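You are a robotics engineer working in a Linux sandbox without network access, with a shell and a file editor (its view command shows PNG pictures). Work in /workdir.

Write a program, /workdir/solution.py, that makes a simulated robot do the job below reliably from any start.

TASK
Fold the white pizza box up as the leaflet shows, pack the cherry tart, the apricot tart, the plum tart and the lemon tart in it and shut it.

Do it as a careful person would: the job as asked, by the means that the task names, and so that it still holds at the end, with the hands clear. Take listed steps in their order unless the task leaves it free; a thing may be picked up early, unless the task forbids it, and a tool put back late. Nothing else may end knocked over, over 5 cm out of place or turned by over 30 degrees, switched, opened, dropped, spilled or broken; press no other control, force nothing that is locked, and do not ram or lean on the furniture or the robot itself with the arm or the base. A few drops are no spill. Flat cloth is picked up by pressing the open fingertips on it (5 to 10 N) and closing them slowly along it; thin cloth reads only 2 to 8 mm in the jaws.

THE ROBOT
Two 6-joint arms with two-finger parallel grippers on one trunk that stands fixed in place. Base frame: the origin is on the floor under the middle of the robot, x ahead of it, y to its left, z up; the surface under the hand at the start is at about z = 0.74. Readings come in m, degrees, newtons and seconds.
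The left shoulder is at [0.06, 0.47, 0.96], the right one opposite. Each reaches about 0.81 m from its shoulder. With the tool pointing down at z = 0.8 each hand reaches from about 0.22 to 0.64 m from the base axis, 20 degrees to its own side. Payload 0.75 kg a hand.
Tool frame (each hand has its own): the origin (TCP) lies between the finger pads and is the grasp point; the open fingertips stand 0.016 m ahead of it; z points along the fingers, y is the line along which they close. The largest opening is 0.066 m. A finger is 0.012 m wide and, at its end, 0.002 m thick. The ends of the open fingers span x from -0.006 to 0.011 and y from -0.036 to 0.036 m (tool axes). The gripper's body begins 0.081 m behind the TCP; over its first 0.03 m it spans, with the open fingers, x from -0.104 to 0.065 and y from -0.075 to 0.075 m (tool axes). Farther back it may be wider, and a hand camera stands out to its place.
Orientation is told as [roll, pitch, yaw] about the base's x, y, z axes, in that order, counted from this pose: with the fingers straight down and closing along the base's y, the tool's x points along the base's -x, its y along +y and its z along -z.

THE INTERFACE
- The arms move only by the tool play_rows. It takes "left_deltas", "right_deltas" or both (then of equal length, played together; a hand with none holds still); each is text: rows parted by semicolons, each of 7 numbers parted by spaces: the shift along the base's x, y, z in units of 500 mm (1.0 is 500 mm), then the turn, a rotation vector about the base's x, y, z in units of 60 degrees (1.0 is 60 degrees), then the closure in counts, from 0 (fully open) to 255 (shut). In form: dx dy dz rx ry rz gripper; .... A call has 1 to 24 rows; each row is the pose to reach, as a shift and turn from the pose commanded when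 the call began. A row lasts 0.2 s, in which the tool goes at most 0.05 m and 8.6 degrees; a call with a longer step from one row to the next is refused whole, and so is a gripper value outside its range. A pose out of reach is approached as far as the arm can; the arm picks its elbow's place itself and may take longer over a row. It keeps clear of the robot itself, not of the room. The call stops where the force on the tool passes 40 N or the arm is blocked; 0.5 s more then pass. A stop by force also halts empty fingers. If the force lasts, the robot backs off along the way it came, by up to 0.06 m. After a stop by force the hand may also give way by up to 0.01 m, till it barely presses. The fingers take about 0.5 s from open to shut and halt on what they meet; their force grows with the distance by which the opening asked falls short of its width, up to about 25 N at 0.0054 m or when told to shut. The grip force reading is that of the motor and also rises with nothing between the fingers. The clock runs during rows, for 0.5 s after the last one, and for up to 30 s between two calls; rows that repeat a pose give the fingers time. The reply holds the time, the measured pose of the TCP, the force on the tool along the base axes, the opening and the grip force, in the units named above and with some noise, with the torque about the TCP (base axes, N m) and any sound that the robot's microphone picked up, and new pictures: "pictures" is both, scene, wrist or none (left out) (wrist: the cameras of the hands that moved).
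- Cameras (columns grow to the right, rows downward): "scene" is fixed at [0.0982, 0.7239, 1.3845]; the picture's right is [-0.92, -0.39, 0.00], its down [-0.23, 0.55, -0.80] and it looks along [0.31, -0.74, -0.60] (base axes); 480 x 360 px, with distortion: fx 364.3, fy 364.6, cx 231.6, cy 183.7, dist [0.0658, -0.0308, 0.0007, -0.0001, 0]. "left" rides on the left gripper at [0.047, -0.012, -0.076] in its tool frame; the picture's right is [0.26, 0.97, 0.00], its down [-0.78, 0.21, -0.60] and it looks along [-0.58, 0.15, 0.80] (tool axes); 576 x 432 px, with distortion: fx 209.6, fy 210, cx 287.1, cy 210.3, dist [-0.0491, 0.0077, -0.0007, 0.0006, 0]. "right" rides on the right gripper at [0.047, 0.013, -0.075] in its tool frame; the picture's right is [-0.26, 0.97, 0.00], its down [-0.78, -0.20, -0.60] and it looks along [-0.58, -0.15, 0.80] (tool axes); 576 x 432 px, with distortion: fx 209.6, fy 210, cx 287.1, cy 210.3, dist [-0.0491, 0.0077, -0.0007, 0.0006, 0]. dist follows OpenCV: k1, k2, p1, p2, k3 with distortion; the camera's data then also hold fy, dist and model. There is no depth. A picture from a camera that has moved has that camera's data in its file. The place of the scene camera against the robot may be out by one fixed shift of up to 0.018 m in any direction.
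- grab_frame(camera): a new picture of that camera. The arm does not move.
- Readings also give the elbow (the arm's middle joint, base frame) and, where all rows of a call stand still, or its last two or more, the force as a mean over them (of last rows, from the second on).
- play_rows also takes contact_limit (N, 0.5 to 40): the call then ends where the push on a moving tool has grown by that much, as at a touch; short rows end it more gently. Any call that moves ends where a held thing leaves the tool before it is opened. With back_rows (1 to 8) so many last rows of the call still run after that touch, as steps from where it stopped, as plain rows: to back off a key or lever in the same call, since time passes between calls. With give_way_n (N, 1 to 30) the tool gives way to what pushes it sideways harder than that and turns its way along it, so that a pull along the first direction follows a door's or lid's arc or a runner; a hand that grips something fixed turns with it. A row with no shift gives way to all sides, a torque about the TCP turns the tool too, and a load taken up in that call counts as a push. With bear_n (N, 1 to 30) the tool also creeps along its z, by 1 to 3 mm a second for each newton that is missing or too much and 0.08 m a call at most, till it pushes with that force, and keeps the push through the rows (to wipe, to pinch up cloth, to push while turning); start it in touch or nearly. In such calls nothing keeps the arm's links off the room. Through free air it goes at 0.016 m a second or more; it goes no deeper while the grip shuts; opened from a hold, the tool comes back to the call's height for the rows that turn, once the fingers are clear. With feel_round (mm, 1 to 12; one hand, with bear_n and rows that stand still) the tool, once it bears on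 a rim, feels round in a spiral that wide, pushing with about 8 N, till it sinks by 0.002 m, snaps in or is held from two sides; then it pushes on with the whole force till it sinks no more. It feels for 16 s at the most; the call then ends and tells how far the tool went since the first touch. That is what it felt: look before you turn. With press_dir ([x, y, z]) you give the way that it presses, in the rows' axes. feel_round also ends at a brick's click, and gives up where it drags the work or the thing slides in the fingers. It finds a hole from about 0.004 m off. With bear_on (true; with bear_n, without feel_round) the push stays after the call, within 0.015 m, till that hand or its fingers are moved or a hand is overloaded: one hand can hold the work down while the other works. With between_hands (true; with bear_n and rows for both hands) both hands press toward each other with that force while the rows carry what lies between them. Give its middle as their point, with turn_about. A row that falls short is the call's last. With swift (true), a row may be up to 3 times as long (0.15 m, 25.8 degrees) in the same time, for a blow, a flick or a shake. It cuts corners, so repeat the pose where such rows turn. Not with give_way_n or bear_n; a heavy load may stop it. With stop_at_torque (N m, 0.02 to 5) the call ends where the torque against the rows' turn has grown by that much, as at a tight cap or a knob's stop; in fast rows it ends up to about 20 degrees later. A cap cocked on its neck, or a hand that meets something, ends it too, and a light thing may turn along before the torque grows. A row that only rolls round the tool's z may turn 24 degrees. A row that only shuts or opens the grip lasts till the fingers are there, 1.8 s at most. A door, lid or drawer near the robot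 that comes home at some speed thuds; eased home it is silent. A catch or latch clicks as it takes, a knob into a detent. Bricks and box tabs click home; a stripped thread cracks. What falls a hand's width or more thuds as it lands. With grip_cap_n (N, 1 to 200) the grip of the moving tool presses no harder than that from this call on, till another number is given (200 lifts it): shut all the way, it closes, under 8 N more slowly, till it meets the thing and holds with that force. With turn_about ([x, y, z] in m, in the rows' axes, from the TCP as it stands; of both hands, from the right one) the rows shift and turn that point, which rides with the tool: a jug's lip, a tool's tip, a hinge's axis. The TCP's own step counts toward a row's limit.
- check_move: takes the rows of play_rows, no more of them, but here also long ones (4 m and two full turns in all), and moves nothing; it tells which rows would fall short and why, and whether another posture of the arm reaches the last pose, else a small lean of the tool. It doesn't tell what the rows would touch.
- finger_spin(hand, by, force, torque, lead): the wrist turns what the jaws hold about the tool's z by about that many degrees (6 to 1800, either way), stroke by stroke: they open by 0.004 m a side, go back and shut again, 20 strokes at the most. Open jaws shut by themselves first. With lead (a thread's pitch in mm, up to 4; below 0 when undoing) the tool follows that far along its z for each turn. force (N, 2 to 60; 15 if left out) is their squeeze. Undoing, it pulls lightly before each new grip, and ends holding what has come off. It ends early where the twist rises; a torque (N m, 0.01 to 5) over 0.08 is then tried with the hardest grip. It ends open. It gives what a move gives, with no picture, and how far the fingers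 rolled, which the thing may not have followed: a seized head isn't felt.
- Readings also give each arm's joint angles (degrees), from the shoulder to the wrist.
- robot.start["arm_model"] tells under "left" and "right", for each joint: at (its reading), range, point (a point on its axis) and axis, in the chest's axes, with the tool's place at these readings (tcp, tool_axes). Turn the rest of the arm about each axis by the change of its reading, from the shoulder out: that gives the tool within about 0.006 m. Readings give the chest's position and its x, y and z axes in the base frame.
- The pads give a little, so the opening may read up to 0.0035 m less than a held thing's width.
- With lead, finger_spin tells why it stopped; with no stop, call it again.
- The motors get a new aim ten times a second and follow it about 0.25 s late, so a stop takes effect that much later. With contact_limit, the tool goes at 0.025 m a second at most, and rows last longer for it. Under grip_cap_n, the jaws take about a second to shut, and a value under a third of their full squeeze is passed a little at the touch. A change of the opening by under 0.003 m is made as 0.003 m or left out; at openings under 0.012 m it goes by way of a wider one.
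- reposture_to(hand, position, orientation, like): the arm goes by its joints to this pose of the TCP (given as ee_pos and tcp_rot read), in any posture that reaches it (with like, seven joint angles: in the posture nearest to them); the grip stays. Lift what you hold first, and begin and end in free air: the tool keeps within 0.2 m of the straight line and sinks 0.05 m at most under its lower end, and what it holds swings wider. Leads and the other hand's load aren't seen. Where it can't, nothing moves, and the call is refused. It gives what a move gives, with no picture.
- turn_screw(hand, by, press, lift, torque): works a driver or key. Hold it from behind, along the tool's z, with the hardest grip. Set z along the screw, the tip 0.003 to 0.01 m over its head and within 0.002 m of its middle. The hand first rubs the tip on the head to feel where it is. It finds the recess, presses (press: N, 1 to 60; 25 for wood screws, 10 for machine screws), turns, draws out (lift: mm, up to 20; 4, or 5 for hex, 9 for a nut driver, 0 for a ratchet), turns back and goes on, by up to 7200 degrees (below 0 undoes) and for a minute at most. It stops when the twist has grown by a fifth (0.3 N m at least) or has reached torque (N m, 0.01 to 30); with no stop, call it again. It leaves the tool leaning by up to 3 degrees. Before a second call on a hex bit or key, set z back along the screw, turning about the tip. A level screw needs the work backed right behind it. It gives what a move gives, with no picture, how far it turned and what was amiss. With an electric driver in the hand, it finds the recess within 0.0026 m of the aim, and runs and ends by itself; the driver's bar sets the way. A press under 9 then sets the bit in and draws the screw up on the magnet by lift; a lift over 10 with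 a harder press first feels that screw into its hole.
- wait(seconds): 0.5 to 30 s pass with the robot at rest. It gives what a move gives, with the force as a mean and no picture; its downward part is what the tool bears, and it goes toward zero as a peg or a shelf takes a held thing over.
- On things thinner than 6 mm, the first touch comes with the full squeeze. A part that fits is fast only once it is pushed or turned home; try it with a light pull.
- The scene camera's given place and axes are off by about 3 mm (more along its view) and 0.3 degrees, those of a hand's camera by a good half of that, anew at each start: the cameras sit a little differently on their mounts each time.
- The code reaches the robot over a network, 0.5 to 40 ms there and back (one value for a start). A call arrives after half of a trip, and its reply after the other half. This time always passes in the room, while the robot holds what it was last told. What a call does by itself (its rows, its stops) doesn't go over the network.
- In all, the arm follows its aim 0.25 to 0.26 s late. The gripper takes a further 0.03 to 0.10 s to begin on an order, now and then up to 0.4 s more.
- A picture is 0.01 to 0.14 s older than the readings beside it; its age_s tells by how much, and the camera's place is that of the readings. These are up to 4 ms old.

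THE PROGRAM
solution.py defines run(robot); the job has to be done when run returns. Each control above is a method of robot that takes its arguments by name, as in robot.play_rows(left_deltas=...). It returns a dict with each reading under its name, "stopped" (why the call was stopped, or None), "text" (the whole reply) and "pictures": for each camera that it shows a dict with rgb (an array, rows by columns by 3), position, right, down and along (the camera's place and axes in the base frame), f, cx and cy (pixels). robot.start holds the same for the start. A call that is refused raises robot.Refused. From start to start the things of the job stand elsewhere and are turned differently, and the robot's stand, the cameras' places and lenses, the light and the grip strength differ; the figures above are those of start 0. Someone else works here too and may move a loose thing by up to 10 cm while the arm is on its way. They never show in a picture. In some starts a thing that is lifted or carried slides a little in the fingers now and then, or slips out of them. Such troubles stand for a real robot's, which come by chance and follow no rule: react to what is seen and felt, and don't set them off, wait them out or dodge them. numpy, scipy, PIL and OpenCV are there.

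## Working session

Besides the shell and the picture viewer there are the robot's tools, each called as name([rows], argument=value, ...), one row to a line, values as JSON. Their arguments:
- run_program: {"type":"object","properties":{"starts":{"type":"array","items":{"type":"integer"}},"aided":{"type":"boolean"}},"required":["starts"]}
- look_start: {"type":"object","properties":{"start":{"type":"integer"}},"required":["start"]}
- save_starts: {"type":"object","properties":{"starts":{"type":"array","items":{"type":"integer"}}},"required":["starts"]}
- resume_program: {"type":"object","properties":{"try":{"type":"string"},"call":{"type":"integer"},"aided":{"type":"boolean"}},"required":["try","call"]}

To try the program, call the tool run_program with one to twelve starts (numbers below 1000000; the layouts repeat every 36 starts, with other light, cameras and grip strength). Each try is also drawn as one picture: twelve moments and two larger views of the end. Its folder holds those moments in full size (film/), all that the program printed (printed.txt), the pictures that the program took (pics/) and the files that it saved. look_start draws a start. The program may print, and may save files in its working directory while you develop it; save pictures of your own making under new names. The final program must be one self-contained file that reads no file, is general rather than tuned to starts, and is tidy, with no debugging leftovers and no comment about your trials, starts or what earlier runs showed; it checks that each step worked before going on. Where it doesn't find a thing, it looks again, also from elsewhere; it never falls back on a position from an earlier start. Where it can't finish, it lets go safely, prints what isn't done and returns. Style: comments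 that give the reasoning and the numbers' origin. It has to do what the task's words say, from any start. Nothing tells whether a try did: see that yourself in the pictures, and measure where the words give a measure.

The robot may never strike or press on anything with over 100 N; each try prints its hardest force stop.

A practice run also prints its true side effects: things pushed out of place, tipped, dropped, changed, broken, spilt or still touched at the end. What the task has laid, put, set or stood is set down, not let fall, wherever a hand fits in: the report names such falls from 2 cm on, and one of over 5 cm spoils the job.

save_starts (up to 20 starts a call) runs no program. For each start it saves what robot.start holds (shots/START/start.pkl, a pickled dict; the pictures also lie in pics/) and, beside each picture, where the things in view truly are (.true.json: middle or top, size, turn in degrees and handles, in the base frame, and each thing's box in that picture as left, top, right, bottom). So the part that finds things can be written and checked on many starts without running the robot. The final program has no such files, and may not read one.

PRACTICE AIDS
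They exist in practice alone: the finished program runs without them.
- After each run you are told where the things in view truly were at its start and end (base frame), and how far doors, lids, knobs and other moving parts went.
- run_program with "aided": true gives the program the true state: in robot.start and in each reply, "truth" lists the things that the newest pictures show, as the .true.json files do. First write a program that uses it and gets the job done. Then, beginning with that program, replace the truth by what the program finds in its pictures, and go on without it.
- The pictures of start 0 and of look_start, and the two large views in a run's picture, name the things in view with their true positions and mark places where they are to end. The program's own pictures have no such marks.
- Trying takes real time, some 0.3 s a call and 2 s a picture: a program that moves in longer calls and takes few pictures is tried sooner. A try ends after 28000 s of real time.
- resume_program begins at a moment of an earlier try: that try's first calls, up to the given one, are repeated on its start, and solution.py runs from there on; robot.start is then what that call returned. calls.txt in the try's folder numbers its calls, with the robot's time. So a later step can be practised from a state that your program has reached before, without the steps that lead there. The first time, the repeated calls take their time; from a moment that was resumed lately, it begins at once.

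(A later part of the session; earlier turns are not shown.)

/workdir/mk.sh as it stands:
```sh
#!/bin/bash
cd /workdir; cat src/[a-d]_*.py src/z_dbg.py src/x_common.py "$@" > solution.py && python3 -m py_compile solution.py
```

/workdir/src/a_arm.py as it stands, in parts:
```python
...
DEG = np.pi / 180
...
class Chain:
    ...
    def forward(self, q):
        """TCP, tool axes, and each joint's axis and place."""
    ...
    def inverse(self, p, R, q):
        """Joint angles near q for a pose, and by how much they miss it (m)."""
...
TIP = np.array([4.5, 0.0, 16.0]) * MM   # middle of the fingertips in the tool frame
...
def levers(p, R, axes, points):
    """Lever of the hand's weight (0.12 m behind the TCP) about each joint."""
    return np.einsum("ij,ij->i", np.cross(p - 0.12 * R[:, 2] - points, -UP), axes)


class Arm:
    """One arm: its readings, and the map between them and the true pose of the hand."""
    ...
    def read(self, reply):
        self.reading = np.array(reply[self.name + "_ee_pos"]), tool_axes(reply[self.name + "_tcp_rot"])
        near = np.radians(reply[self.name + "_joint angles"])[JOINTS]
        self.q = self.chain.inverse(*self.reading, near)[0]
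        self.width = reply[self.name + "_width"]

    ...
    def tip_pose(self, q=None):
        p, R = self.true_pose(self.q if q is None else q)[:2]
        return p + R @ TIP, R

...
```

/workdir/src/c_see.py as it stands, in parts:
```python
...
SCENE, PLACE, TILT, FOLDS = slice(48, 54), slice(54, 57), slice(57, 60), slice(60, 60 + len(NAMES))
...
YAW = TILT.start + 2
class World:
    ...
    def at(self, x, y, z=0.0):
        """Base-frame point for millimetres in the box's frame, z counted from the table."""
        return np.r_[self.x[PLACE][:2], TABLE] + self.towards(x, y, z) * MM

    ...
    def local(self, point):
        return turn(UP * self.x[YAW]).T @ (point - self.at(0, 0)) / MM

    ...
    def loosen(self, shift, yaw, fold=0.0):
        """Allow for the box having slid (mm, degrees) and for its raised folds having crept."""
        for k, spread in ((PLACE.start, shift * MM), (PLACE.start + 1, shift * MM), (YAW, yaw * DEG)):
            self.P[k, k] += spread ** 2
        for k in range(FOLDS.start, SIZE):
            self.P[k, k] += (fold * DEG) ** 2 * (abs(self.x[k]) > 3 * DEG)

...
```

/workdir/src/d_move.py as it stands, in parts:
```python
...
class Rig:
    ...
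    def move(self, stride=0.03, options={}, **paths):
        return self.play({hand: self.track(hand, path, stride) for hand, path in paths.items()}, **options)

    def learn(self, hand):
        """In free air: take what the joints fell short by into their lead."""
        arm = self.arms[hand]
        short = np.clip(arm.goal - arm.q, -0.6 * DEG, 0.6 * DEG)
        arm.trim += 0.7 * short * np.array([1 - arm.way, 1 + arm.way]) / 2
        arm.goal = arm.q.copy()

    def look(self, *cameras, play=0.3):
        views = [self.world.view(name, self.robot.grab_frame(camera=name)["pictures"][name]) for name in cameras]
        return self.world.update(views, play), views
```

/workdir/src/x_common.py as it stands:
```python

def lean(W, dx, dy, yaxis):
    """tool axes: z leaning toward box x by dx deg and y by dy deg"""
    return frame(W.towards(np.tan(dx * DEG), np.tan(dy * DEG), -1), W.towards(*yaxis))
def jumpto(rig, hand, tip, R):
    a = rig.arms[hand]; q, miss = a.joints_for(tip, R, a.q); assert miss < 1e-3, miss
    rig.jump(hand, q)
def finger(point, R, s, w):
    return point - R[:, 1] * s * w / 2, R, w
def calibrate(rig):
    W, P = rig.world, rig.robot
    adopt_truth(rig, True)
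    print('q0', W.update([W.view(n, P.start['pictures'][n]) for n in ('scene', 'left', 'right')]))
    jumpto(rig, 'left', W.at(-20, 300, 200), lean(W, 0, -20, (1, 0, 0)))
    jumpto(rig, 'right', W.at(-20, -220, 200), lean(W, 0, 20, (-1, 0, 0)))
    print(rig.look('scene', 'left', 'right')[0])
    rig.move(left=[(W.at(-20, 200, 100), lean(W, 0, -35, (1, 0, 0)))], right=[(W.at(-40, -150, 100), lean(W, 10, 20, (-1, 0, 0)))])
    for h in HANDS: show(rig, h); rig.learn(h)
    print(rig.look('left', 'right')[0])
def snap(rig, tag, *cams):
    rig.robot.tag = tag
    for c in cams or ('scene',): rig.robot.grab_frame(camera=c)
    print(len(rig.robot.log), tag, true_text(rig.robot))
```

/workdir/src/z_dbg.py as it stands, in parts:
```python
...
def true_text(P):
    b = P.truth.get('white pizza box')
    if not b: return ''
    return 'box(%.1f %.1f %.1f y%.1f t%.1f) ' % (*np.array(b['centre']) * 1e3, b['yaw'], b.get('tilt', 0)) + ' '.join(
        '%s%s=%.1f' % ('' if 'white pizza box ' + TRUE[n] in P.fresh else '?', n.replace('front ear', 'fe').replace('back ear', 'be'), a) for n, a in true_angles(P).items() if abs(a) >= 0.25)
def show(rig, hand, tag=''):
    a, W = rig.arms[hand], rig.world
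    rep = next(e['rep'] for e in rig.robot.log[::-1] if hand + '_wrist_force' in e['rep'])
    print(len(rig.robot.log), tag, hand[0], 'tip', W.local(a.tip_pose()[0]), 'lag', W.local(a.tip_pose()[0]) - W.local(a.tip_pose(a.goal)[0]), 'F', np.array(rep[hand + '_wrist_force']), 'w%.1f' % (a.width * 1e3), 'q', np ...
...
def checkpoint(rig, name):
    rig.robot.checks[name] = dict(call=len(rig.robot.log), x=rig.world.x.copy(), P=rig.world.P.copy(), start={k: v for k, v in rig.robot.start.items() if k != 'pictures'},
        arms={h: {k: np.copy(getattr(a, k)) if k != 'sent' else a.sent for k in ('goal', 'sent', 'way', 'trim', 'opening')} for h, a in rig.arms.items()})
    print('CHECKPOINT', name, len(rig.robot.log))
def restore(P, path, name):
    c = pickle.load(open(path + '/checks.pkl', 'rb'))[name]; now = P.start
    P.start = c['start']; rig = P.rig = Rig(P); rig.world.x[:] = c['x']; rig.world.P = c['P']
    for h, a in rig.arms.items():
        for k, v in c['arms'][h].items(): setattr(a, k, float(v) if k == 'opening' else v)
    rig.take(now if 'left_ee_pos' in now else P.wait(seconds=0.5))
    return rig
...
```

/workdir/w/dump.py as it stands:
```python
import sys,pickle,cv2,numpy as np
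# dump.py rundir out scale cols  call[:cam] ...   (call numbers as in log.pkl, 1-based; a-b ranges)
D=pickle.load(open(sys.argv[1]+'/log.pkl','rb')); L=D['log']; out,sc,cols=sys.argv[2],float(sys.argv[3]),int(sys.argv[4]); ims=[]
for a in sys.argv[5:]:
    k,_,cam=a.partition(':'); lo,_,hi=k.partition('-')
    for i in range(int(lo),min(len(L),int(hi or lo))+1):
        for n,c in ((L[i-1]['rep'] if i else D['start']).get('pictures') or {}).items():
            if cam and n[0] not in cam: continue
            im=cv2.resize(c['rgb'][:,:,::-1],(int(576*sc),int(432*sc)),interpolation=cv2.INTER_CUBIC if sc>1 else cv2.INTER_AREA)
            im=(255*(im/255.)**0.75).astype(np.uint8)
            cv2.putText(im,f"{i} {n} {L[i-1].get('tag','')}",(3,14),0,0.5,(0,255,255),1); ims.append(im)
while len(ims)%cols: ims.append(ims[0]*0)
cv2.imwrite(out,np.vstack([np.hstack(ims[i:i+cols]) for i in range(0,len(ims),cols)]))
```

```bash
cd /workdir && cat > w/stiff2.py <<'EOF'
import pickle
for f in ('src/a_arm.py',): exec(open(f).read())
np.set_printoptions(precision=2,suppress=True,linewidth=220)
S=pickle.load(open('runs/008_start22/log.pkl','rb'))['start']; L=pickle.load(open('runs/013_start22/log.pkl','rb'))['log']
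A=Arm('right',S,np.zeros(24)); h='right'; rows=[]; qp=None
for e in L:
    st=e['state']['arms'][h]; A.read(e['rep']); qc=A.chain.inverse(*st['sent'],A.q)[0]; p,R,ax,pt=A.chain.forward(A.q)
    F=np.array(e['rep'][h+'_wrist_force']); M=np.array(e['rep'][h+'_moment'])
    rows.append(dict(tag=e['tag'],d=(qc-A.q)/DEG,lag=(st['goal']-A.q)/DEG,way=st['way'],J=np.cross(ax,p-pt),Jt=np.cross(ax,p+R@TIP-pt),ax=ax,F=F,M=M,g=levers(p,R,ax,pt),dq=(A.q-qp)/DEG if qp is not None else 0*A.q,trim=st['trim']/DEG)); qp=A.q
print(rows[0]['trim'])
for j in range(6):
    X=np.array([[-r['J'][j]@r['F'],-r['ax'][j]@r['M'],r['g'][j],1] for r in rows]); y=np.array([r['d'][j] for r in rows]); c=np.linalg.lstsq(X,y,rcond=None)[0]
    print(j,c,'K',1/(c[0]*DEG),'res',np.std(X@c-y),y.std())
for r in rows[2:32]: print('%-5s'%r['tag'],'d',r['d'],'way',r['way'].round(1),'dq',r['dq'].round(1),'M',r['M'])
EOF
python3 w/stiff2.py
```

```text
[[ 0.    0.   -0.09 -0.35  0.03 -0.33]
 [-0.09  0.13 -0.13  0.19  0.    0.44]]
0 [ 0.02 -0.07  0.    0.02] K 3276.681756998109 res 0.11058301453365474 0.11178489010287199
1 [ 0.24 -0.08  3.88 -3.19] K 238.68768085872756 res 1.033181406420172 1.4221605445844356
2 [ 0.1  -0.08 -3.1   0.53] K 597.7831129791575 res 0.518763328417665 0.625677223608604
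3 [-0.05  1.23 -5.85  0.02] K -1252.7735941240433 res 0.21285564300494894 0.2593186792115342
4 [ 0.02  1.11 -2.38 -0.11] K 2439.1068147086744 res 0.4334221890801598 0.6408585031325319
5 [ -38.03    1.64 2180.32    0.08] K -1.5066920278029883 res 0.37095710804635507 0.38247271380507625
free  d [-0.01 -0.18 -1.36  0.25 -0.19 -0.14] way [-1.   1.  -0.4  1.  -1.  -1. ] dq [-0.   5.6  0.8  1.  -4.9 -3.8] M [-0.07  0.33  0.18]
press d [ 0.    0.3  -1.16  0.38 -0.27 -0.33] way [-1.  1. -1.  1. -1. -1.] dq [-0.   1.7 -0.9  0.2 -1.3 -0.7] M [-0.09  0.47  0.18]
press d [ 0.05  0.37  0.01  0.27 -0.87 -0.64] way [-1.  1. -1.  1. -1. -1.] dq [-0.1  0.8 -1.5  0.2  0.1  0. ] M [-0.09  0.04 -0.03]
      d [ 0.09 -2.22 -1.65  0.13  0.69  0.56] way [-0.7 -1.  -1.  -1.   1.   1. ] dq [ 0.  -8.6  1.8 -2.   6.1  4.3] M [ 0.01 -0.36 -0.17]
      d [-0.09 -0.51 -0.86  0.02  0.35  0.25] way [-1.  1. -1. -1.  1.  1.] dq [-1.4  3.6 -7.  -5.7  9.2 31.1] M [ 0.11 -0.32 -0.13]
free  d [-0.09 -0.69 -0.03  0.35 -0.07 -0.47] way [-1.   1.   0.2  1.  -1.  -1. ] dq [-0.   5.4  0.8  0.9 -5.7 -2.9] M [-0.12  0.33  0.15]
press d [-0.09 -0.47  0.14  0.21 -0.95 -0.27] way [-1.  1. -1.  1. -1. -1.] dq [-0.   1.9 -1.2  0.3 -0.6 -0.9] M [0.02 0.36 0.06]
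press d [-0.08  0.2   0.14  0.17 -1.33 -0.53] way [-1.  1. -1.  1. -1. -1.] dq [-0.   0.2 -0.3  0.1 -0.1  0. ] M [-0.13  0.8   0.2 ]
      d [-0.01 -3.37 -0.12  0.   -0.09  0.34] way [-0.7 -1.  -1.  -1.   1.   1. ] dq [ 0.  -7.3 -0.2 -1.2  6.9  3.7] M [-0.04 -0.39 -0.09]
      d [ 0.27 -2.82  0.05 -0.24 -0.31  0.43] way [ 1. -1.  1. -1. -1.  1.] dq [  8.1 -16.7  30.6 -10.9 -36.4   0.8] M [-0.03  0.38  0.05]
free  d [ 0.11 -0.29 -0.15 -0.07 -0.14  0.17] way [ 0.8  1.   1.   1.  -1.  -1. ] dq [ 0.1  6.   1.3  2.2 -7.  -3. ] M [-0.13  0.4   0.11]
press d [ 0.07  0.11 -0.33  0.54 -1.13 -0.67] way [ 0.7  1.  -0.6  1.  -1.  -1. ] dq [ 0.   1.8 -0.7 -0.1 -1.   0.1] M [0.03 0.21 0.  ]
press d [ 0.08  0.78 -0.48  0.53 -1.02 -0.71] way [ 0.7  1.  -1.   1.  -1.  -1. ] dq [-0.   0.2 -0.1  0.2 -0.8 -0.2] M [-0.25  0.72  0.06]
      d [ 0.13 -2.98 -0.25 -0.16 -0.28  0.48] way [ 1. -1. -1. -1.  1.  1.] dq [ 0.  -7.8 -1.  -2.4  9.1  3.1] M [ 0.12 -0.31 -0.02]
      d [ 0.12 -0.34 -0.8  -0.11  0.16  0.24] way [ 1.  1. -1. -1.  1.  1.] dq [  4.6  14.8 -29.5 -15.3  36.   17.2] M [ 0.15 -0.18  0.07]
free  d [ 0.03 -1.11  1.27 -0.   -0.97 -0.11] way [ 0.8  1.   1.  -1.  -1.   1. ] dq [ 0.   5.4  0.9 -0.2 -6.   0.8] M [-0.06  0.35 -0.04]
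press d [ 0.06 -0.07 -0.28  0.04 -0.54 -0.03] way [ 0.8  1.  -0.3 -1.  -1.   1. ] dq [-0.   0.9  0.9 -0.1 -2.2  0. ] M [-0.29  0.48  0.  ]
press d [ 0.07  0.49 -0.39 -0.01 -0.99  0.03] way [ 0.7  1.  -1.  -1.  -1.   1. ] dq [-0.   0.2 -0.3  0.  -0.2 -0. ] M [ 0.05 -0.12  0.05]
      d [ 0.08 -3.79  0.72  0.02 -0.49  0.02] way [ 1.  -1.  -1.  -0.1  1.  -1. ] dq [ 0.  -5.8 -3.   0.5  9.1 -1.7] M [ 0.04 -0.31  0.01]
      d [ 0.22 -3.43  0.84 -0.24 -0.83  0.66] way [ 1. -1.  1. -1. -1.  1.] dq [  6.6  -8.8  17.7  -0.9 -28.4  14.5] M [-0.11  0.38 -0.06]
free  d [-0.16 -0.42  0.32  0.07 -0.7  -0.16] way [ 0.8  1.   1.  -1.  -1.   1. ] dq [ 0.3  5.1  1.9 -0.7 -6.9  1.4] M [-0.27  0.35 -0.01]
press d [-0.17 -0.02 -0.28 -0.02 -1.07 -0.06] way [ 0.8  1.  -0.3 -1.  -1.   1. ] dq [-0.   1.7 -0.1 -0.  -1.5  0.1] M [-0.29  0.58 -0.06]
press d [-0.16  0.59 -0.43 -0.11 -0.98  0.1 ] way [ 0.8  1.  -1.  -1.  -1.   1. ] dq [-0.   0.2 -0.3  0.  -0.8 -0.1] M [-0.48  0.89 -0.15]
      d [-0.02 -2.93 -0.16 -0.32 -0.34  0.41] way [ 1. -1. -1.  1.  1. -1.] dq [-0.1 -7.4 -1.4  1.7  9.  -2.4] M [ 0.11 -0.35  0.03]
      d [-0.27 -2.62  0.08  0.62 -0.25 -0.79] way [-1. -1.  1.  1. -1. -1.] dq [ -3.1  -6.   12.4  12.9  -7.4 -25.1] M [ 0.02 -0.14  0.01]
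free  d [-0.03 -0.41 -0.09  0.05 -0.41  0.11] way [-1.  1.  1.  1. -1. -1.] dq [-0.3  6.3  1.3  1.7 -6.7 -2.6] M [-0.23  0.37  0.06]
press d [-0.06  0.11 -0.28  0.16 -1.03 -0.28] way [-1.   1.  -0.5  1.  -1.  -1. ] dq [ 0.   1.7 -0.6  0.3 -1.4 -0.2] M [-0.26  0.38  0.05]
press d [-0.01  0.65 -0.16  0.25 -1.41 -0.44] way [-1.  1. -1.  1. -1. -1.] dq [-0.1  0.3 -0.5  0.1 -0.3 -0. ] M [-0.46  0.93  0.07]
      d [-0.01 -2.35 -1.02  0.12 -0.02  0.15] way [-0.7 -1.  -1.  -1.   1.   1. ] dq [ 0.1 -8.5 -0.  -2.5  8.5  3. ] M [ 0.18 -0.27 -0.03]
      d [-0.06  0.22 -1.88 -0.23  0.84  0.33] way [-1.  1. -1. -1.  1.  1.] dq [  0.2  19.3 -37.9 -14.2  36.   27.2] M [ 0.18 -0.17  0.06]
```

```bash
cd /workdir
cat > src/e7.py <<'EOF'
def experiment(P):
    rig = restore(P, '/workdir/runs/008_start22', 'down'); W = rig.world
    RL = lean(W, -5, -30, (1, 0, 0)); RR = lean(W, 25, 0, (-1, 0, 0)); y = 0
    rig.move(stride=.01, left=[(W.at(0, 78, 20), RL, 0), (W.at(5, 10, 20), RL, 0)], right=[finger(W.at(-150, -40, 20), lean(W, 10, 15, (-1, 0, 0)), 1, .066), finger(W.at(-150, y, 12), RR, 1, .066)]); rig.learn('right'); rig.learn('left')
    rig.move(stride=.005, left=[(W.at(5, 10, -8), RL, 0)]); show(rig, 'left')
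    W.loosen(4, 1); print(rig.look('right')[0], W.x[PLACE] * 1e3, W.x[YAW] / DEG, true_text(P))
    rig.move(stride=.004, right=[finger(W.at(-145, y, -1), RR, 1, .066)]); show(rig, 'right', 'down')
    checkpoint(rig, 'down')
    r = 48 - 14
    rig.move(stride=.004, right=[finger(W.at(-91.5 - r, y, -1), RR, 1, .066)]); show(rig, 'right', 'push'); snap(rig, 'push', 'right')
    for th in (10, 20, 30, 45, 60):
        rig.move(stride=.002, right=[finger(W.at(-91.5 - r * np.cos(th * DEG), y, r * np.sin(th * DEG)), RR, 1, .066)]); show(rig, 'right', th); snap(rig, f'arc{th}', 'right')
    show(rig, 'left')
    for x in (-90, -75, -60):
        rig.move(stride=.01, right=[finger(W.at(-150, y, 25), RR, 1, .066)]); snap(rig, 'released', 'right')
        rig.move(stride=.006, right=[finger(W.at(-140, y, 8), RR, 1, .066), finger(W.at(x, y, 25), RR, 1, .066)]); show(rig, 'right', x); snap(rig, f'x{x}', 'right')
    rig.move(stride=.01, right=[finger(W.at(-135, y, 33), RR, 1, .066)]); snap(rig, 'released', 'right')
EOF
./mk.sh src/e7.py
```

```text
(no output)
```

resume_program(try="008_start22", call=15, aided=true)

```text
start 22: the program ran to its end; ended at 44 s after 30 calls; force stops 0; side effects: tart box is still touched; picture: runs/014_start22/film.png
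truly, at the start (base frame, m): white pizza box middle [0.433, -0.051, 0.741], turned 6.0 degrees; cherry tart middle [0.504, 0.412, 0.751], turned 147.0 degrees; white pizza box inside top [0.433, -0.05, 0.743], turned 6.0 degrees; apricot tart middle [0.319, -0.343, 0.751], turned 64.0 degrees; plum tart middle [0.359, 0.401, 0.751], turned -90.0 degrees; lemon tart middle [0.466, -0.283, 0.751], turned 17.0 degrees; white pizza box left front ear middle [0.332, -0.186, 0.741], turned to -0.0 degrees (shut 90.0, open 0.0); white pizza box left side middle [0.318, -0.064, 0.741], turned to 0.0 degrees (shut 90.0, open 0.0); white pizza box front wall middle [0.446, -0.171, 0.741], turned to -0.0 degrees (shut 90.0, open 0.0); white pizza box wall top middle [0.449, -0.199, 0.741], turned to -0.0 degrees (shut 90.0, open 0.0); white pizza box lid middle [0.407, 0.183, 0.741], turned to 0.0 degrees (shut 90.0, open 0.0); white pizza box left lid wing middle [0.302, 0.175, 0.741], turned to 0.0 degrees (shut 90.0, open 0.0); white pizza box inner wall middle [0.452, -0.225, 0.741], turned to 0.0 degrees (shut 90.0, open 0.0); white pizza box lid flap middle [0.395, 0.294, 0.741], turned to 0.0 degrees (shut 90.0, open 0.0); white pizza box left back ear middle [0.305, 0.055, 0.741], turned to 0.0 degrees (shut 90.0, open 0.0); white pizza box back wall middle [0.42, 0.069, 0.741], turned to -0.0 degrees (shut 90.0, open 0.0)
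truly, at the end (base frame, m): white pizza box middle [0.443, -0.056, 0.741], turned 6.0 degrees; cherry tart middle [0.504, 0.412, 0.751], turned 147.0 degrees; white pizza box inside top [0.443, -0.055, 0.743], turned 6.0 degrees; apricot tart middle [0.319, -0.343, 0.751], turned 64.0 degrees; plum tart middle [0.359, 0.401, 0.751], turned -90.0 degrees; lemon tart middle [0.466, -0.283, 0.751], turned 17.0 degrees; white pizza box left side middle [0.328, -0.068, 0.742], turned to 0.9 degrees (shut 90.0, open 0.0); white pizza box back wall middle [0.431, 0.064, 0.741], turned to 0.0 degrees (shut 90.0, open 0.0); white pizza box right side middle [0.558, -0.044, 0.742], turned to 0.2 degrees (shut 90.0, open 0.0); white pizza box left back ear middle [0.316, 0.051, 0.742], turned to 0.1 degrees (shut 90.0, open 0.0); white pizza box front wall middle [0.456, -0.177, 0.741], turned to -0.0 degrees (shut 90.0, open 0.0); white pizza box left front ear middle [0.341, -0.19, 0.742], turned to -0.0 degrees (shut 90.0, open 0.0); white pizza box right back ear middle [0.546, 0.075, 0.742], turned to 0.2 degrees (shut 90.0, open 0.0); white pizza box wall top middle [0.459, -0.204, 0.741], turned to 0.0 degrees (shut 90.0, open 0.0); white pizza box right front ear middle [0.571, -0.166, 0.742], turned to -0.0 degrees (shut 90.0, open 0.0); white pizza box inner wall middle [0.462, -0.231, 0.742], turned to 0.0 degrees (shut 90.0, open 0.0)
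truly, parts that move: white pizza box left front ear turns from 90 (shut) to 0 (open) degrees: -0 at the start, -0 to -0 on the way, -0 at the end; white pizza box left side turns from 90 (shut) to 0 (open) degrees: 0 at the start, 0 to 3.7 on the way, 0.9 at the end; white pizza box front wall turns from 90 (shut) to 0 (open) degrees: -0 at the start, -0 to -0 on the way, -0 at the end; white pizza box wall top turns from 90 (shut) to 0 (open) degrees: -0 at the start, -0 to -0 on the way, 0 at the end; white pizza box lid turns from 90 (shut) to 0 (open) degrees: 0 at the start, -0.1 to 0 on the way, -0.1 at the end; white pizza box left lid wing turns from 90 (shut) to 0 (open) degrees: 0 at the start, 0 to 0 on the way, 0 at the end; white pizza box inner wall turns from 90 (shut) to 0 (open) degrees: 0 at the start, 0 to 0 on the way, 0 at the end; white pizza box lid flap turns from 90 (shut) to 0 (open) degrees: 0 at the start, 0 to 0 on the way, 0 at the end
```

```bash
cd /workdir && d=$(ls -d runs/* | tail -1); echo $d; grep -v '^ ' $d/out.txt | cut -c1-200
```

```text
runs/014_start22
2  l tip [8.4 3.7 6.8] lag [ 3.4 -6.3 14.8] F [-15.2  16.3  14.2] w0.0 q [ 47.  59.  57.  30.  45. -55.]
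0.8385931554443016 [431.4 -51.9 741.4] 6.529296521975849 box(437.0 -57.0 742.0 y6.0 t0.0) 
4 down r tip [-114.2    0.7   13.6] lag [0.9 0.9 0.7] F [-3.9 -7.1  4.9] w66.0 q [ 69.  36. 100. -41.  36.  -2.]
CHECKPOINT down 4
5 push r tip [-103.1    4.    13.1] lag [-7.5  4.2  0.1] F [-11.5 -16.1   7.5] w66.0 q [ 67.  38.  97. -39.  37.  -5.]
6 push box(442.0 -56.0 741.0 y6.0 t0.0) 
7 10 r tip [-101.7    3.5   16.4] lag [-6.6  3.7 -3.5] F [ -6.1  -0.4 -10.3] w66.0 q [ 67.  37.  97. -38.  37.  -6.]
8 arc10 box(443.0 -56.0 741.0 y6.0 t0.0) side-=3.7
9 20 r tip [-92.5   0.3  27.4] lag [1.1 0.5 1.8] F [-0.6 -0.8 -8. ] w66.0 q [ 66.  36.  97. -38.  38.  -7.]
10 arc20 box(443.0 -56.0 741.0 y6.0 t0.0) side-=0.9
11 30 r tip [-89.6   0.6  32.2] lag [1.4 0.8 1.3] F [ 0.  -0.3 -8. ] w66.0 q [ 66.  36.  96. -37.  38.  -8.]
12 arc30 box(443.0 -56.0 741.0 y6.0 t0.0) side-=0.9
13 45 r tip [-84.4   1.5  39.7] lag [1.3 1.7 1.7] F [-0.5 -1.6 -8.6] w66.0 q [ 65.  35.  95. -36.  39. -10.]
14 arc45 box(443.0 -56.0 741.0 y6.0 t0.0) side-=0.9
15 60 r tip [-77.8   1.4  45.1] lag [0.8 1.6 1.7] F [-1.5 -2.  -9. ] w66.0 q [ 64.  35.  94. -35.  40. -12.]
16 arc60 box(443.0 -56.0 741.0 y6.0 t0.0) side-=0.9
16  l tip [11.7  5.8  7. ] lag [ 7.6 -6.7 15. ] F [-4.8  8.2 11.9] w0.0 q [ 47.  60.  56.  30.  45. -55.]
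18 released box(443.0 -56.0 741.0 y6.0 t0.0) side-=0.9
19 -90 r tip [-61.2  -0.7  39.2] lag [-1.1 -0.5  0.2] F [ -6.8 -13.5   3. ] w66.0 q [ 63.  37.  91. -35.  40. -14.]
20 x-90 box(443.0 -56.0 741.0 y6.0 t0.0) side-=0.9
22 released box(443.0 -56.0 741.0 y6.0 t0.0) side-=0.9
23 -75 r tip [-44.2  -0.1  38.1] lag [ 0.9  0.1 -0.9] F [ -7.9 -13.1   3.2] w66.0 q [ 61.  39.  89. -34.  41. -16.]
24 x-75 box(443.0 -56.0 741.0 y6.0 t0.0) side-=0.9
26 released box(443.0 -56.0 741.0 y6.0 t0.0) side-=0.9
27 -60 r tip [-32.7   0.6  36.8] lag [-2.6  0.9 -2.2] F [-10.2 -15.    2.8] w66.0 q [ 60.  40.  86. -33.  41. -19.]
28 x-60 box(443.0 -56.0 741.0 y6.0 t0.0) side-=0.9
30 released box(443.0 -56.0 741.0 y6.0 t0.0) side-=0.9
```

```bash
cd /workdir
cat > src/e8.py <<'EOF'
def experiment(P):
    rig = restore(P, '/workdir/runs/008_start22', 'down'); W = rig.world
    RR0 = lean(W, 10, 15, (-1, 0, 0)); RR = lean(W, 0, 25, (0, 1, 0)); x = -120; RL = lean(W, 0, -38, (1, 0, 0))
    rig.move(stride=.02, left=[(W.at(0, 78, 20), RL, 0), (W.at(-40, 40, 20), RL, 0)], right=[finger(W.at(-148, -40, 30), RR0, 1, .066), finger(W.at(x, -162, 30), RR, -1, .066), finger(W.at(x, -162, 12), RR, -1, .066)]); rig.learn('right')
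    rig.move(stride=.005, left=[(W.at(-40, 44, -8), RL, 0)]); show(rig, 'left')
    W.loosen(4, 1); print(rig.look('right')[0], W.x[PLACE] * 1e3, W.x[YAW] / DEG, true_text(P))
    r = 61 - 6
    rig.move(stride=.004, right=[finger(W.at(x, -160, -1), RR, -1, .066), finger(W.at(x, -93.2 - r, -1), RR, -1, .066)] + [finger(W.at(x, -93.2 - r * np.cos(th * DEG), r * np.sin(th * DEG)), RR, -1, .066) for th in (10, 20, 30, 36)]); snap(rig, 'lift', 'right')
    RR = lean(W, 0, 45, (0, 1, 0)); x = -126
    rig.move(stride=.01, right=[finger(W.at(x, -165, 30), RR, -1, .066), finger(W.at(x, -162, 8), RR, -1, .066)]); snap(rig, 'released', 'right')
    checkpoint(rig, 'ear')
    for y, z in ((-140, 2), (-120, 2), (-105, 3), (-99, 7), (-90, 10), (-80, 12)):
        rig.move(stride=.004, right=[finger(W.at(x, y, z), RR, -1, .066)]); show(rig, 'right', (y, z)); snap(rig, f'y{y}', 'right')
    for th in (30, 45, 60, 75):
        rig.move(stride=.003, right=[finger(W.at(-91.5 - 37 * np.cos(th * DEG), -80, 37 * np.sin(th * DEG)), RR, -1, .066)]); show(rig, 'right', th); snap(rig, f'arc{th}', 'right')
    show(rig, 'left')
    rig.move(stride=.01, right=[finger(W.at(-160, -85, 30), RR, -1, .066)]); snap(rig, 'released', 'right', 'scene')
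    checkpoint(rig, 'side')
EOF
./mk.sh src/e8.py
```

```text
(no output)
```

resume_program(try="008_start22", call=15, aided=true)

```text
start 22: the program ran to its end; ended at 39 s after 30 calls; force stops 0; side effects: tart box is still touched; picture: runs/015_start22/film.png
truly, at the start (base frame, m): white pizza box middle [0.433, -0.051, 0.741], turned 6.0 degrees; cherry tart middle [0.504, 0.412, 0.751], turned 147.0 degrees; white pizza box inside top [0.433, -0.05, 0.743], turned 6.0 degrees; apricot tart middle [0.319, -0.343, 0.751], turned 64.0 degrees; plum tart middle [0.359, 0.401, 0.751], turned -90.0 degrees; lemon tart middle [0.466, -0.283, 0.751], turned 17.0 degrees; white pizza box left front ear middle [0.332, -0.186, 0.741], turned to -0.0 degrees (shut 90.0, open 0.0); white pizza box left side middle [0.318, -0.064, 0.741], turned to 0.0 degrees (shut 90.0, open 0.0); white pizza box front wall middle [0.446, -0.171, 0.741], turned to -0.0 degrees (shut 90.0, open 0.0); white pizza box wall top middle [0.449, -0.199, 0.741], turned to -0.0 degrees (shut 90.0, open 0.0); white pizza box lid middle [0.407, 0.183, 0.741], turned to 0.0 degrees (shut 90.0, open 0.0); white pizza box left lid wing middle [0.302, 0.175, 0.741], turned to 0.0 degrees (shut 90.0, open 0.0); white pizza box inner wall middle [0.452, -0.225, 0.741], turned to 0.0 degrees (shut 90.0, open 0.0); white pizza box lid flap middle [0.395, 0.294, 0.741], turned to 0.0 degrees (shut 90.0, open 0.0); white pizza box left back ear middle [0.305, 0.055, 0.741], turned to 0.0 degrees (shut 90.0, open 0.0); white pizza box back wall middle [0.42, 0.069, 0.741], turned to -0.0 degrees (shut 90.0, open 0.0)
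truly, at the end (base frame, m): white pizza box middle [0.437, -0.056, 0.741], turned 6.0 degrees; cherry tart middle [0.504, 0.412, 0.751], turned 147.0 degrees; white pizza box inside top [0.437, -0.055, 0.743], turned 6.0 degrees; apricot tart middle [0.319, -0.343, 0.751], turned 64.0 degrees; plum tart middle [0.359, 0.401, 0.751], turned -90.0 degrees; lemon tart middle [0.466, -0.283, 0.751], turned 17.0 degrees; white pizza box back wall middle [0.424, 0.064, 0.742], turned to 0.1 degrees (shut 90.0, open 0.0); white pizza box left front ear middle [0.335, -0.191, 0.742], turned to -0.0 degrees (shut 90.0, open 0.0); white pizza box left side middle [0.322, -0.069, 0.741], turned to 0.1 degrees (shut 90.0, open 0.0); white pizza box left back ear middle [0.309, 0.051, 0.742], turned to 0.1 degrees (shut 90.0, open 0.0); white pizza box right side middle [0.552, -0.044, 0.742], turned to 0.0 degrees (shut 90.0, open 0.0); white pizza box right back ear middle [0.539, 0.076, 0.742], turned to 0.1 degrees (shut 90.0, open 0.0); white pizza box front wall middle [0.45, -0.176, 0.742], turned to 0.2 degrees (shut 90.0, open 0.0); white pizza box wall top middle [0.453, -0.204, 0.742], turned to -0.0 degrees (shut 90.0, open 0.0); white pizza box lid middle [0.411, 0.179, 0.742], turned to -0.1 degrees (shut 90.0, open 0.0); white pizza box inner wall middle [0.456, -0.23, 0.742], turned to -0.0 degrees (shut 90.0, open 0.0)
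truly, parts that move: white pizza box left front ear turns from 90 (shut) to 0 (open) degrees: -0 at the start, -0 to 0.1 on the way, -0 at the end; white pizza box left side turns from 90 (shut) to 0 (open) degrees: 0 at the start, 0 to 0.1 on the way, 0.1 at the end; white pizza box front wall turns from 90 (shut) to 0 (open) degrees: -0 at the start, -0 to 0.2 on the way, 0.2 at the end; white pizza box wall top turns from 90 (shut) to 0 (open) degrees: -0 at the start, -0 to -0 on the way, -0 at the end; white pizza box lid turns from 90 (shut) to 0 (open) degrees: 0 at the start, -0.1 to 0 on the way, -0.1 at the end; white pizza box left lid wing turns from 90 (shut) to 0 (open) degrees: 0 at the start, 0 to 0 on the way, 0 at the end; white pizza box inner wall turns from 90 (shut) to 0 (open) degrees: 0 at the start, 0 to 0 on the way, -0 at the end; white pizza box lid flap turns from 90 (shut) to 0 (open) degrees: 0 at the start, 0 to 0 on the way, 0 at the end
```

```bash
cd /workdir && d=$(ls -d runs/* | tail -1); echo $d; grep -v '^ ' $d/out.txt | cut -c1-200; python3 w/dump.py $d w/a.png 0.6 4 1-40
```

```text
runs/015_start22
2  l tip [-38.   39.6   6.6] lag [ 2.  -4.4 14.6] F [-6.7  8.7 20. ] w0.0 q [ 49.  47.  88.  61.  24. -87.]
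0.49364127758380577 [431.6 -52.9 741.4] 6.478694003852047 box(436.0 -55.0 741.0 y6.0 t0.0) 
5 lift box(436.0 -56.0 741.0 y6.0 t0.0) 
7 released box(437.0 -56.0 741.0 y6.0 t0.0) 
CHECKPOINT ear 7
8 (-140, 2) r tip [-123.2 -118.1   26.8] lag [ 2.8 -1.5  1.5] F [-6.  -7.4 10.3] w65.7 q [ 27.  29. 128.  82.  41. -59.]
9 y-140 box(437.0 -56.0 741.0 y6.0 t0.0) 
10 (-120, 2) r tip [-121.3  -99.3   26.9] lag [ 4.7 -2.6  1.5] F [-5.9 -9.  12.5] w65.5 q [ 30.  29. 126.  84.  40. -56.]
11 y-120 box(437.0 -56.0 741.0 y6.0 t0.0) 
12 (-105, 3) r tip [-121.5  -84.9   26.9] lag [ 4.5 -3.2  0.5] F [-5.4 -9.   9.4] w65.7 q [ 32.  30. 125.  85.  39. -55.]
13 y-105 box(437.0 -56.0 741.0 y6.0 t0.0) 
14 (-99, 7) r tip [-125.1  -77.3   29.4] lag [ 0.9 -1.6 -0.9] F [-1.5 -3.1 -8.2] w66.0 q [ 34.  29. 125.  84.  38. -53.]
15 y-99 box(437.0 -56.0 741.0 y6.0 t0.0) 
16 (-90, 10) r tip [-125.1  -66.4   33.3] lag [0.9 0.3 0. ] F [-0.9 -2.2 -8.4] w66.0 q [ 35.  29. 124.  83.  38. -51.]
17 y-90 box(437.0 -56.0 741.0 y6.0 t0.0) 
18 (-80, 12) r tip [-124.5  -55.6   36.5] lag [1.5 1.  1.2] F [-4.1 -4.1 -2.3] w66.0 q [ 37.  29. 123.  85.  37. -50.]
19 y-80 box(437.0 -56.0 741.0 y6.0 t0.0) 
20 30 r tip [-122.5  -57.3   41.7] lag [ 1.  -0.6 -0.1] F [-1.9 -0.2 -8.5] w66.0 q [ 36.  28. 123.  83.  37. -48.]
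21 arc30 box(437.0 -56.0 741.0 y6.0 t0.0) 
22 45 r tip [-117.2  -57.4   49.5] lag [ 0.4 -0.7  0. ] F [-2.8 -0.2 -8.8] w66.0 q [ 36.  27. 122.  80.  38. -46.]
23 arc45 box(437.0 -56.0 741.0 y6.0 t0.0) 
24 60 r tip [-108.7  -57.4   55.8] lag [ 1.3 -0.7  0.4] F [-1.7 -0.8 -8.4] w66.0 q [ 35.  27. 120.  77.  39. -42.]
25 arc60 box(437.0 -56.0 741.0 y6.0 t0.0) 
26 75 r tip [-100.6  -57.5   57.6] lag [ 0.5 -0.9 -1.5] F [-9.5 -5.5  3.6] w66.0 q [ 35.  28. 118.  75.  39. -41.]
27 arc75 box(437.0 -56.0 741.0 y6.0 t0.0) 
27  l tip [-38.4  41.9   6.8] lag [ 2.6 -5.2 14.8] F [-4.8  5.4 19.3] w0.0 q [ 49.  47.  87.  61.  24. -86.]
30 released box(437.0 -56.0 741.0 y6.0 t0.0) 
CHECKPOINT side 30
```

```bash
cd /workdir && python3 - <<'EOF'
s=open('/workdir/src/e8.py').read()
a=s.index("    rig.move(stride=.004, right=[finger(W.at(x, -160, -1)"); b=s.index("    RR = lean(W, 0, 45")
s=s[:a]+"""    rig.move(stride=.004, right=[finger(W.at(x, -160, -3), RR, -1, .066)]); show(rig, 'right', 'down')
    rig.move(stride=.004, right=[finger(W.at(x, -93.2 - r, -2), RR, -1, .066)]); show(rig, 'right', 'push')
    rig.move(stride=.003, right=[finger(W.at(x, -93.2 - r * np.cos(th * DEG), r * np.sin(th * DEG)), RR, -1, .066) for th in (10, 20, 30, 38)]); snap(rig, 'lift', 'right')
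"""+s[b:]
open('/workdir/src/e8.py','w').write(s)
EOF
./mk.sh src/e8.py
```

```text
(no output)
```

resume_program(try="008_start22", call=15, aided=true)

```text
start 22: the program ran to its end; ended at 21 s after 5 calls; force stops 1, the hardest at 40 N; side effects: tart box is still touched; picture: runs/016_start22/film.png
truly, at the start (base frame, m): white pizza box middle [0.433, -0.051, 0.741], turned 6.0 degrees; cherry tart middle [0.504, 0.412, 0.751], turned 147.0 degrees; white pizza box inside top [0.433, -0.05, 0.743], turned 6.0 degrees; apricot tart middle [0.319, -0.343, 0.751], turned 64.0 degrees; plum tart middle [0.359, 0.401, 0.751], turned -90.0 degrees; lemon tart middle [0.466, -0.283, 0.751], turned 17.0 degrees; white pizza box left front ear middle [0.332, -0.186, 0.741], turned to -0.0 degrees (shut 90.0, open 0.0); white pizza box left side middle [0.318, -0.064, 0.741], turned to 0.0 degrees (shut 90.0, open 0.0); white pizza box front wall middle [0.446, -0.171, 0.741], turned to -0.0 degrees (shut 90.0, open 0.0); white pizza box wall top middle [0.449, -0.199, 0.741], turned to -0.0 degrees (shut 90.0, open 0.0); white pizza box lid middle [0.407, 0.183, 0.741], turned to 0.0 degrees (shut 90.0, open 0.0); white pizza box left lid wing middle [0.302, 0.175, 0.741], turned to 0.0 degrees (shut 90.0, open 0.0); white pizza box inner wall middle [0.452, -0.225, 0.741], turned to 0.0 degrees (shut 90.0, open 0.0); white pizza box lid flap middle [0.395, 0.294, 0.741], turned to 0.0 degrees (shut 90.0, open 0.0); white pizza box left back ear middle [0.305, 0.055, 0.741], turned to 0.0 degrees (shut 90.0, open 0.0); white pizza box back wall middle [0.42, 0.069, 0.741], turned to -0.0 degrees (shut 90.0, open 0.0)
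truly, at the end (base frame, m): white pizza box middle [0.437, -0.056, 0.741], turned 6.0 degrees; cherry tart middle [0.504, 0.412, 0.751], turned 147.0 degrees; white pizza box inside top [0.436, -0.054, 0.743], turned 6.0 degrees; apricot tart middle [0.319, -0.343, 0.751], turned 64.0 degrees; plum tart middle [0.359, 0.401, 0.751], turned -90.0 degrees; lemon tart middle [0.466, -0.283, 0.751], turned 17.0 degrees; white pizza box left front ear middle [0.335, -0.19, 0.742], turned to -0.0 degrees (shut 90.0, open 0.0); white pizza box back wall middle [0.423, 0.064, 0.742], turned to 0.0 degrees (shut 90.0, open 0.0); white pizza box left side middle [0.322, -0.069, 0.742], turned to 0.1 degrees (shut 90.0, open 0.0); white pizza box left back ear middle [0.308, 0.051, 0.742], turned to 0.1 degrees (shut 90.0, open 0.0); white pizza box front wall middle [0.45, -0.176, 0.742], turned to 0.2 degrees (shut 90.0, open 0.0); white pizza box wall top middle [0.453, -0.203, 0.742], turned to -0.0 degrees (shut 90.0, open 0.0); white pizza box inner wall middle [0.456, -0.23, 0.742], turned to -0.0 degrees (shut 90.0, open 0.0); white pizza box right side middle [0.551, -0.043, 0.742], turned to 0.0 degrees (shut 90.0, open 0.0); white pizza box right back ear middle [0.538, 0.076, 0.742], turned to 0.1 degrees (shut 90.0, open 0.0); white pizza box lid middle [0.41, 0.179, 0.742], turned to -0.0 degrees (shut 90.0, open 0.0)
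truly, parts that move: white pizza box left front ear turns from 90 (shut) to 0 (open) degrees: -0 at the start, -0 to -0 on the way, -0 at the end; white pizza box left side turns from 90 (shut) to 0 (open) degrees: 0 at the start, 0 to 0.1 on the way, 0.1 at the end; white pizza box front wall turns from 90 (shut) to 0 (open) degrees: -0 at the start, -0 to 0.2 on the way, 0.2 at the end; white pizza box wall top turns from 90 (shut) to 0 (open) degrees: -0 at the start, -0 to -0 on the way, -0 at the end; white pizza box lid turns from 90 (shut) to 0 (open) degrees: 0 at the start, -0.1 to 0 on the way, -0 at the end; white pizza box left lid wing turns from 90 (shut) to 0 (open) degrees: 0 at the start, 0 to 0 on the way, 0 at the end; white pizza box inner wall turns from 90 (shut) to 0 (open) degrees: 0 at the start, 0 to 0 on the way, -0 at the end; white pizza box lid flap turns from 90 (shut) to 0 (open) degrees: 0 at the start, 0 to 0 on the way, 0 at the end
```

```bash
cd /workdir && d=$(ls -d runs/* | tail -1); echo $d; grep -v '^ ' $d/out.txt | cut -c1-200; python3 w/dump.py $d w/a.png 0.6 4 1-40
```

```text
runs/016_start22
2  l tip [-38.   39.6   6.6] lag [ 2.  -4.4 14.6] F [-6.7  8.7 20. ] w0.0 q [ 49.  47.  88.  61.  24. -87.]
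0.7365624127738861 [431.8 -52.9 741.4] 6.517623601773317 box(436.0 -55.0 741.0 y6.0 t0.0) 
4 down r tip [-121.2 -129.9   14.3] lag [-1.4  0.2  3.3] F [-13.8 -10.5  20. ] w65.5 q [ 34.  25. 124.  49.  28. -20.]
5 STOPPED stopped in row 3 (right hand): the force on the tool passed its limit at 40 N (the readings are from after the stop); the commanded pose is now the measured one
Traceback (most recent call last):
<run_path>.Halted: stopped in row 3 (right hand): the force on the tool passed its limit at 40 N (the readings are from after the stop); the commanded pose is now the measured one
```

```bash
cd /workdir
python3 - <<'EOF'
s=open('/workdir/src/e8.py').read()
a=s.index("    rig.move(stride=.004, right=[finger(W.at(x, -160, -3)"); b=s.index("    RR = lean(W, 0, 45")
s=s[:a]+"""    rig.move(stride=.004, right=[finger(W.at(x, -158, -2), RR, -1, .066)]); show(rig, 'right', 'down')
    p, R = rig.arms['right'].tip_pose(); z0 = W.local(p - R[:, 1] * .033)[2]; print('z0', z0)
    rig.move(stride=.004, right=[finger(W.at(x, -93.2 - r, z0 - 1), RR, -1, .066)]); show(rig, 'right', 'push')
    rig.move(stride=.003, right=[finger(W.at(x, -93.2 - r * np.cos(th * DEG), r * np.sin(th * DEG)), RR, -1, .066) for th in (10, 20, 30, 38)]); snap(rig, 'lift', 'right')
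"""+s[b:]
s=s.replace("((-140, 2), (-120, 2), (-105, 3)","((-140, 3), (-120, 3), (-105, 4)")
open('/workdir/src/e8.py','w').write(s)
EOF
./mk.sh src/e8.py
```

```text
(no output)
```

resume_program(try="008_start22", call=15, aided=true)

```text
start 22: the program ran to its end; ended at 41 s after 32 calls; force stops 0; side effects: tart box is still touched; picture: runs/017_start22/film.png
truly, at the start (base frame, m): white pizza box middle [0.433, -0.051, 0.741], turned 6.0 degrees; cherry tart middle [0.504, 0.412, 0.751], turned 147.0 degrees; white pizza box inside top [0.433, -0.05, 0.743], turned 6.0 degrees; apricot tart middle [0.319, -0.343, 0.751], turned 64.0 degrees; plum tart middle [0.359, 0.401, 0.751], turned -90.0 degrees; lemon tart middle [0.466, -0.283, 0.751], turned 17.0 degrees; white pizza box left front ear middle [0.332, -0.186, 0.741], turned to -0.0 degrees (shut 90.0, open 0.0); white pizza box left side middle [0.318, -0.064, 0.741], turned to 0.0 degrees (shut 90.0, open 0.0); white pizza box front wall middle [0.446, -0.171, 0.741], turned to -0.0 degrees (shut 90.0, open 0.0); white pizza box wall top middle [0.449, -0.199, 0.741], turned to -0.0 degrees (shut 90.0, open 0.0); white pizza box lid middle [0.407, 0.183, 0.741], turned to 0.0 degrees (shut 90.0, open 0.0); white pizza box left lid wing middle [0.302, 0.175, 0.741], turned to 0.0 degrees (shut 90.0, open 0.0); white pizza box inner wall middle [0.452, -0.225, 0.741], turned to 0.0 degrees (shut 90.0, open 0.0); white pizza box lid flap middle [0.395, 0.294, 0.741], turned to 0.0 degrees (shut 90.0, open 0.0); white pizza box left back ear middle [0.305, 0.055, 0.741], turned to 0.0 degrees (shut 90.0, open 0.0); white pizza box back wall middle [0.42, 0.069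, 0.741], turned to -0.0 degrees (shut 90.0, open 0.0)
truly, at the end (base frame, m): white pizza box middle [0.439, -0.055, 0.741], turned 4.0 degrees; cherry tart middle [0.504, 0.412, 0.751], turned 147.0 degrees; white pizza box inside top [0.439, -0.053, 0.743], turned 4.0 degrees; apricot tart middle [0.319, -0.343, 0.751], turned 64.0 degrees; plum tart middle [0.359, 0.401, 0.751], turned -90.0 degrees; lemon tart middle [0.466, -0.283, 0.751], turned 17.0 degrees; white pizza box left front ear middle [0.332, -0.172, 0.767], turned to 58.1 degrees (shut 90.0, open 0.0); white pizza box back wall middle [0.43, 0.066, 0.741], turned to 0.1 degrees (shut 90.0, open 0.0); white pizza box left side middle [0.324, -0.063, 0.742], turned to 0.5 degrees (shut 90.0, open 0.0); white pizza box left back ear middle [0.315, 0.057, 0.742], turned to 0.3 degrees (shut 90.0, open 0.0); white pizza box right side middle [0.554, -0.046, 0.742], turned to 0.1 degrees (shut 90.0, open 0.0); white pizza box right back ear middle [0.545, 0.074, 0.742], turned to 1.0 degrees (shut 90.0, open 0.0); white pizza box front wall middle [0.448, -0.175, 0.742], turned to 0.1 degrees (shut 90.0, open 0.0); white pizza box wall top middle [0.45, -0.202, 0.742], turned to -0.0 degrees (shut 90.0, open 0.0); white pizza box lid middle [0.421, 0.181, 0.742], turned to -0.1 degrees (shut 90.0, open 0.0); white pizza box inner wall middle [0.452, -0.229, 0.742], turned to -0.0 degrees (shut 90.0, open 0.0)
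truly, parts that move: white pizza box left front ear turns from 90 (shut) to 0 (open) degrees: -0 at the start, -0 to 107.6 on the way, 58.1 at the end; white pizza box left side turns from 90 (shut) to 0 (open) degrees: 0 at the start, 0 to 10.5 on the way, 0.5 at the end; white pizza box front wall turns from 90 (shut) to 0 (open) degrees: -0 at the start, -0 to 0.1 on the way, 0.1 at the end; white pizza box wall top turns from 90 (shut) to 0 (open) degrees: -0 at the start, -0 to -0 on the way, -0 at the end; white pizza box lid turns from 90 (shut) to 0 (open) degrees: 0 at the start, -0.1 to 0 on the way, -0.1 at the end; white pizza box left lid wing turns from 90 (shut) to 0 (open) degrees: 0 at the start, 0 to 0 on the way, 0 at the end; white pizza box inner wall turns from 90 (shut) to 0 (open) degrees: 0 at the start, 0 to 0 on the way, -0 at the end; white pizza box lid flap turns from 90 (shut) to 0 (open) degrees: 0 at the start, 0 to 0 on the way, 0 at the end
```

```bash
cd /workdir && d=$(ls -d runs/* | tail -1); echo $d; grep -v '^ ' $d/out.txt | cut -c1-200; python3 w/dump.py $d w/a.png 0.6 4 1-40
```

```text
runs/017_start22
2  l tip [-39.7  39.4   6.6] lag [ 0.3 -4.6 14.6] F [-9.  10.  20.8] w0.0 q [ 49.  46.  88.  60.  25. -86.]
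0.6406484710752534 [431.5 -52.3 741.4] 6.502063027342701 box(436.0 -55.0 741.0 y6.0 t0.0) 
4 down r tip [-121.2 -128.    14.3] lag [-1.4  0.1  2.4] F [-10.8 -10.1  18.5] w65.7 q [ 35.  25. 124.  49.  28. -19.]
z0 0.17960173028697124
5 push r tip [-117.8 -124.    14.4] lag [ 2.  -5.7  1.3] F [-10.5 -11.4   9.6] w66.0 q [ 36.  26. 123.  47.  28. -16.]
7 lift box(437.0 -55.0 741.0 y6.0 t0.0) fe-=34.8
9 released box(437.0 -55.0 741.0 y6.0 t0.0) fe-=11.8
CHECKPOINT ear 9
10 (-140, 3) r tip [-125.  -118.5   24.2] lag [ 1.  -1.8 -2.1] F [-7.7 -7.8  9.6] w65.8 q [ 27.  29. 128.  81.  41. -57.]
11 y-140 box(437.0 -56.0 741.0 y6.0 t0.0) fe-=11.8
12 (-120, 3) r tip [-124.2  -98.    24.4] lag [ 1.8 -1.3 -1.9] F [-7.4 -6.5  5.9] w66.0 q [ 30.  30. 127.  84.  40. -56.]
13 y-120 box(437.0 -56.0 741.0 y6.0 t0.0) fe-=24.8
14 (-105, 4) r tip [-124.7  -81.6   26. ] lag [ 1.3  0.1 -1.3] F [-7.3 -7.3  5.5] w66.0 q [ 33.  30. 125.  85.  39. -54.]
15 y-105 box(437.0 -56.0 741.0 y6.0 t0.0) fe-=35.7
16 (-99, 7) r tip [-125.6  -78.7   27.2] lag [ 0.4 -3.  -3.2] F [ -1.2  -5.1 -10.2] w66.0 q [ 34.  30. 125.  84.  38. -53.]
17 y-99 box(437.0 -56.0 741.0 y6.0 t0.0) side-=0.8 fe-=39.4
18 (-90, 10) r tip [-124.3  -74.9   27.7] lag [ 1.7 -8.3 -5.6] F [ -0.3 -10.7 -10.7] w66.0 q [ 34.  30. 124.  84.  37. -52.]
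19 y-90 box(437.0 -56.0 741.0 y6.0 t0.0) side-=2.3 fe-=47.6
20 (-80, 12) r tip [-124.3  -69.    28.2] lag [  1.7 -12.3  -7.1] F [ -6.5 -18.   -3.6] w66.0 q [ 35.  30. 124.  83.  37. -50.]
21 y-80 box(439.0 -55.0 741.0 y5.0 t0.0) side-=6.2 fe-=49.9
22 30 r tip [-124.7  -68.1   29. ] lag [ -1.2 -11.5 -12.9] F [ -2.7  -9.4 -17.1] w66.0 q [ 36.  29. 123.  81.  37. -48.]
23 arc30 box(439.0 -55.0 742.0 y4.0 t0.0) side-=7.4 fe-=49.5
24 45 r tip [-123.2  -67.2   34. ] lag [ -5.5 -10.6 -15.5] F [ -5.4  -9.  -18.3] w66.0 q [ 35.  29. 122.  78.  38. -44.]
25 arc45 box(439.0 -55.0 743.0 y4.0 t1.0) back=1.0 be+=0.9 side-=10.5 fe-=76.3 be-=0.3
26 60 r tip [-109.8  -58.4   55.6] lag [ 0.2 -1.7  0.2] F [-2.9 -0.8 -8.3] w66.0 q [ 35.  27. 120.  77.  38. -43.]
27 arc60 box(439.0 -55.0 741.0 y4.0 t0.0) be+=1.0 side-=0.7 fe-=107.6 be-=0.3
28 75 r tip [-100.9  -58.5   57.6] lag [ 0.1 -1.8 -1.4] F [-10.6  -6.1   5.8] w66.0 q [ 35.  27. 118.  74.  39. -40.]
29 arc75 box(439.0 -55.0 741.0 y4.0 t0.0) be+=1.0 side-=0.7 fe-=106.7 be-=0.3
29  l tip [-35.5  42.7   6.7] lag [ 5.4 -3.8 14.7] F [-4.3  7.  19.5] w0.0 q [ 49.  47.  87.  61.  24. -87.]
32 released box(439.0 -55.0 741.0 y4.0 t0.0) be+=1.0 side-=0.5 fe-=58.1 be-=0.3
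CHECKPOINT side 32
```

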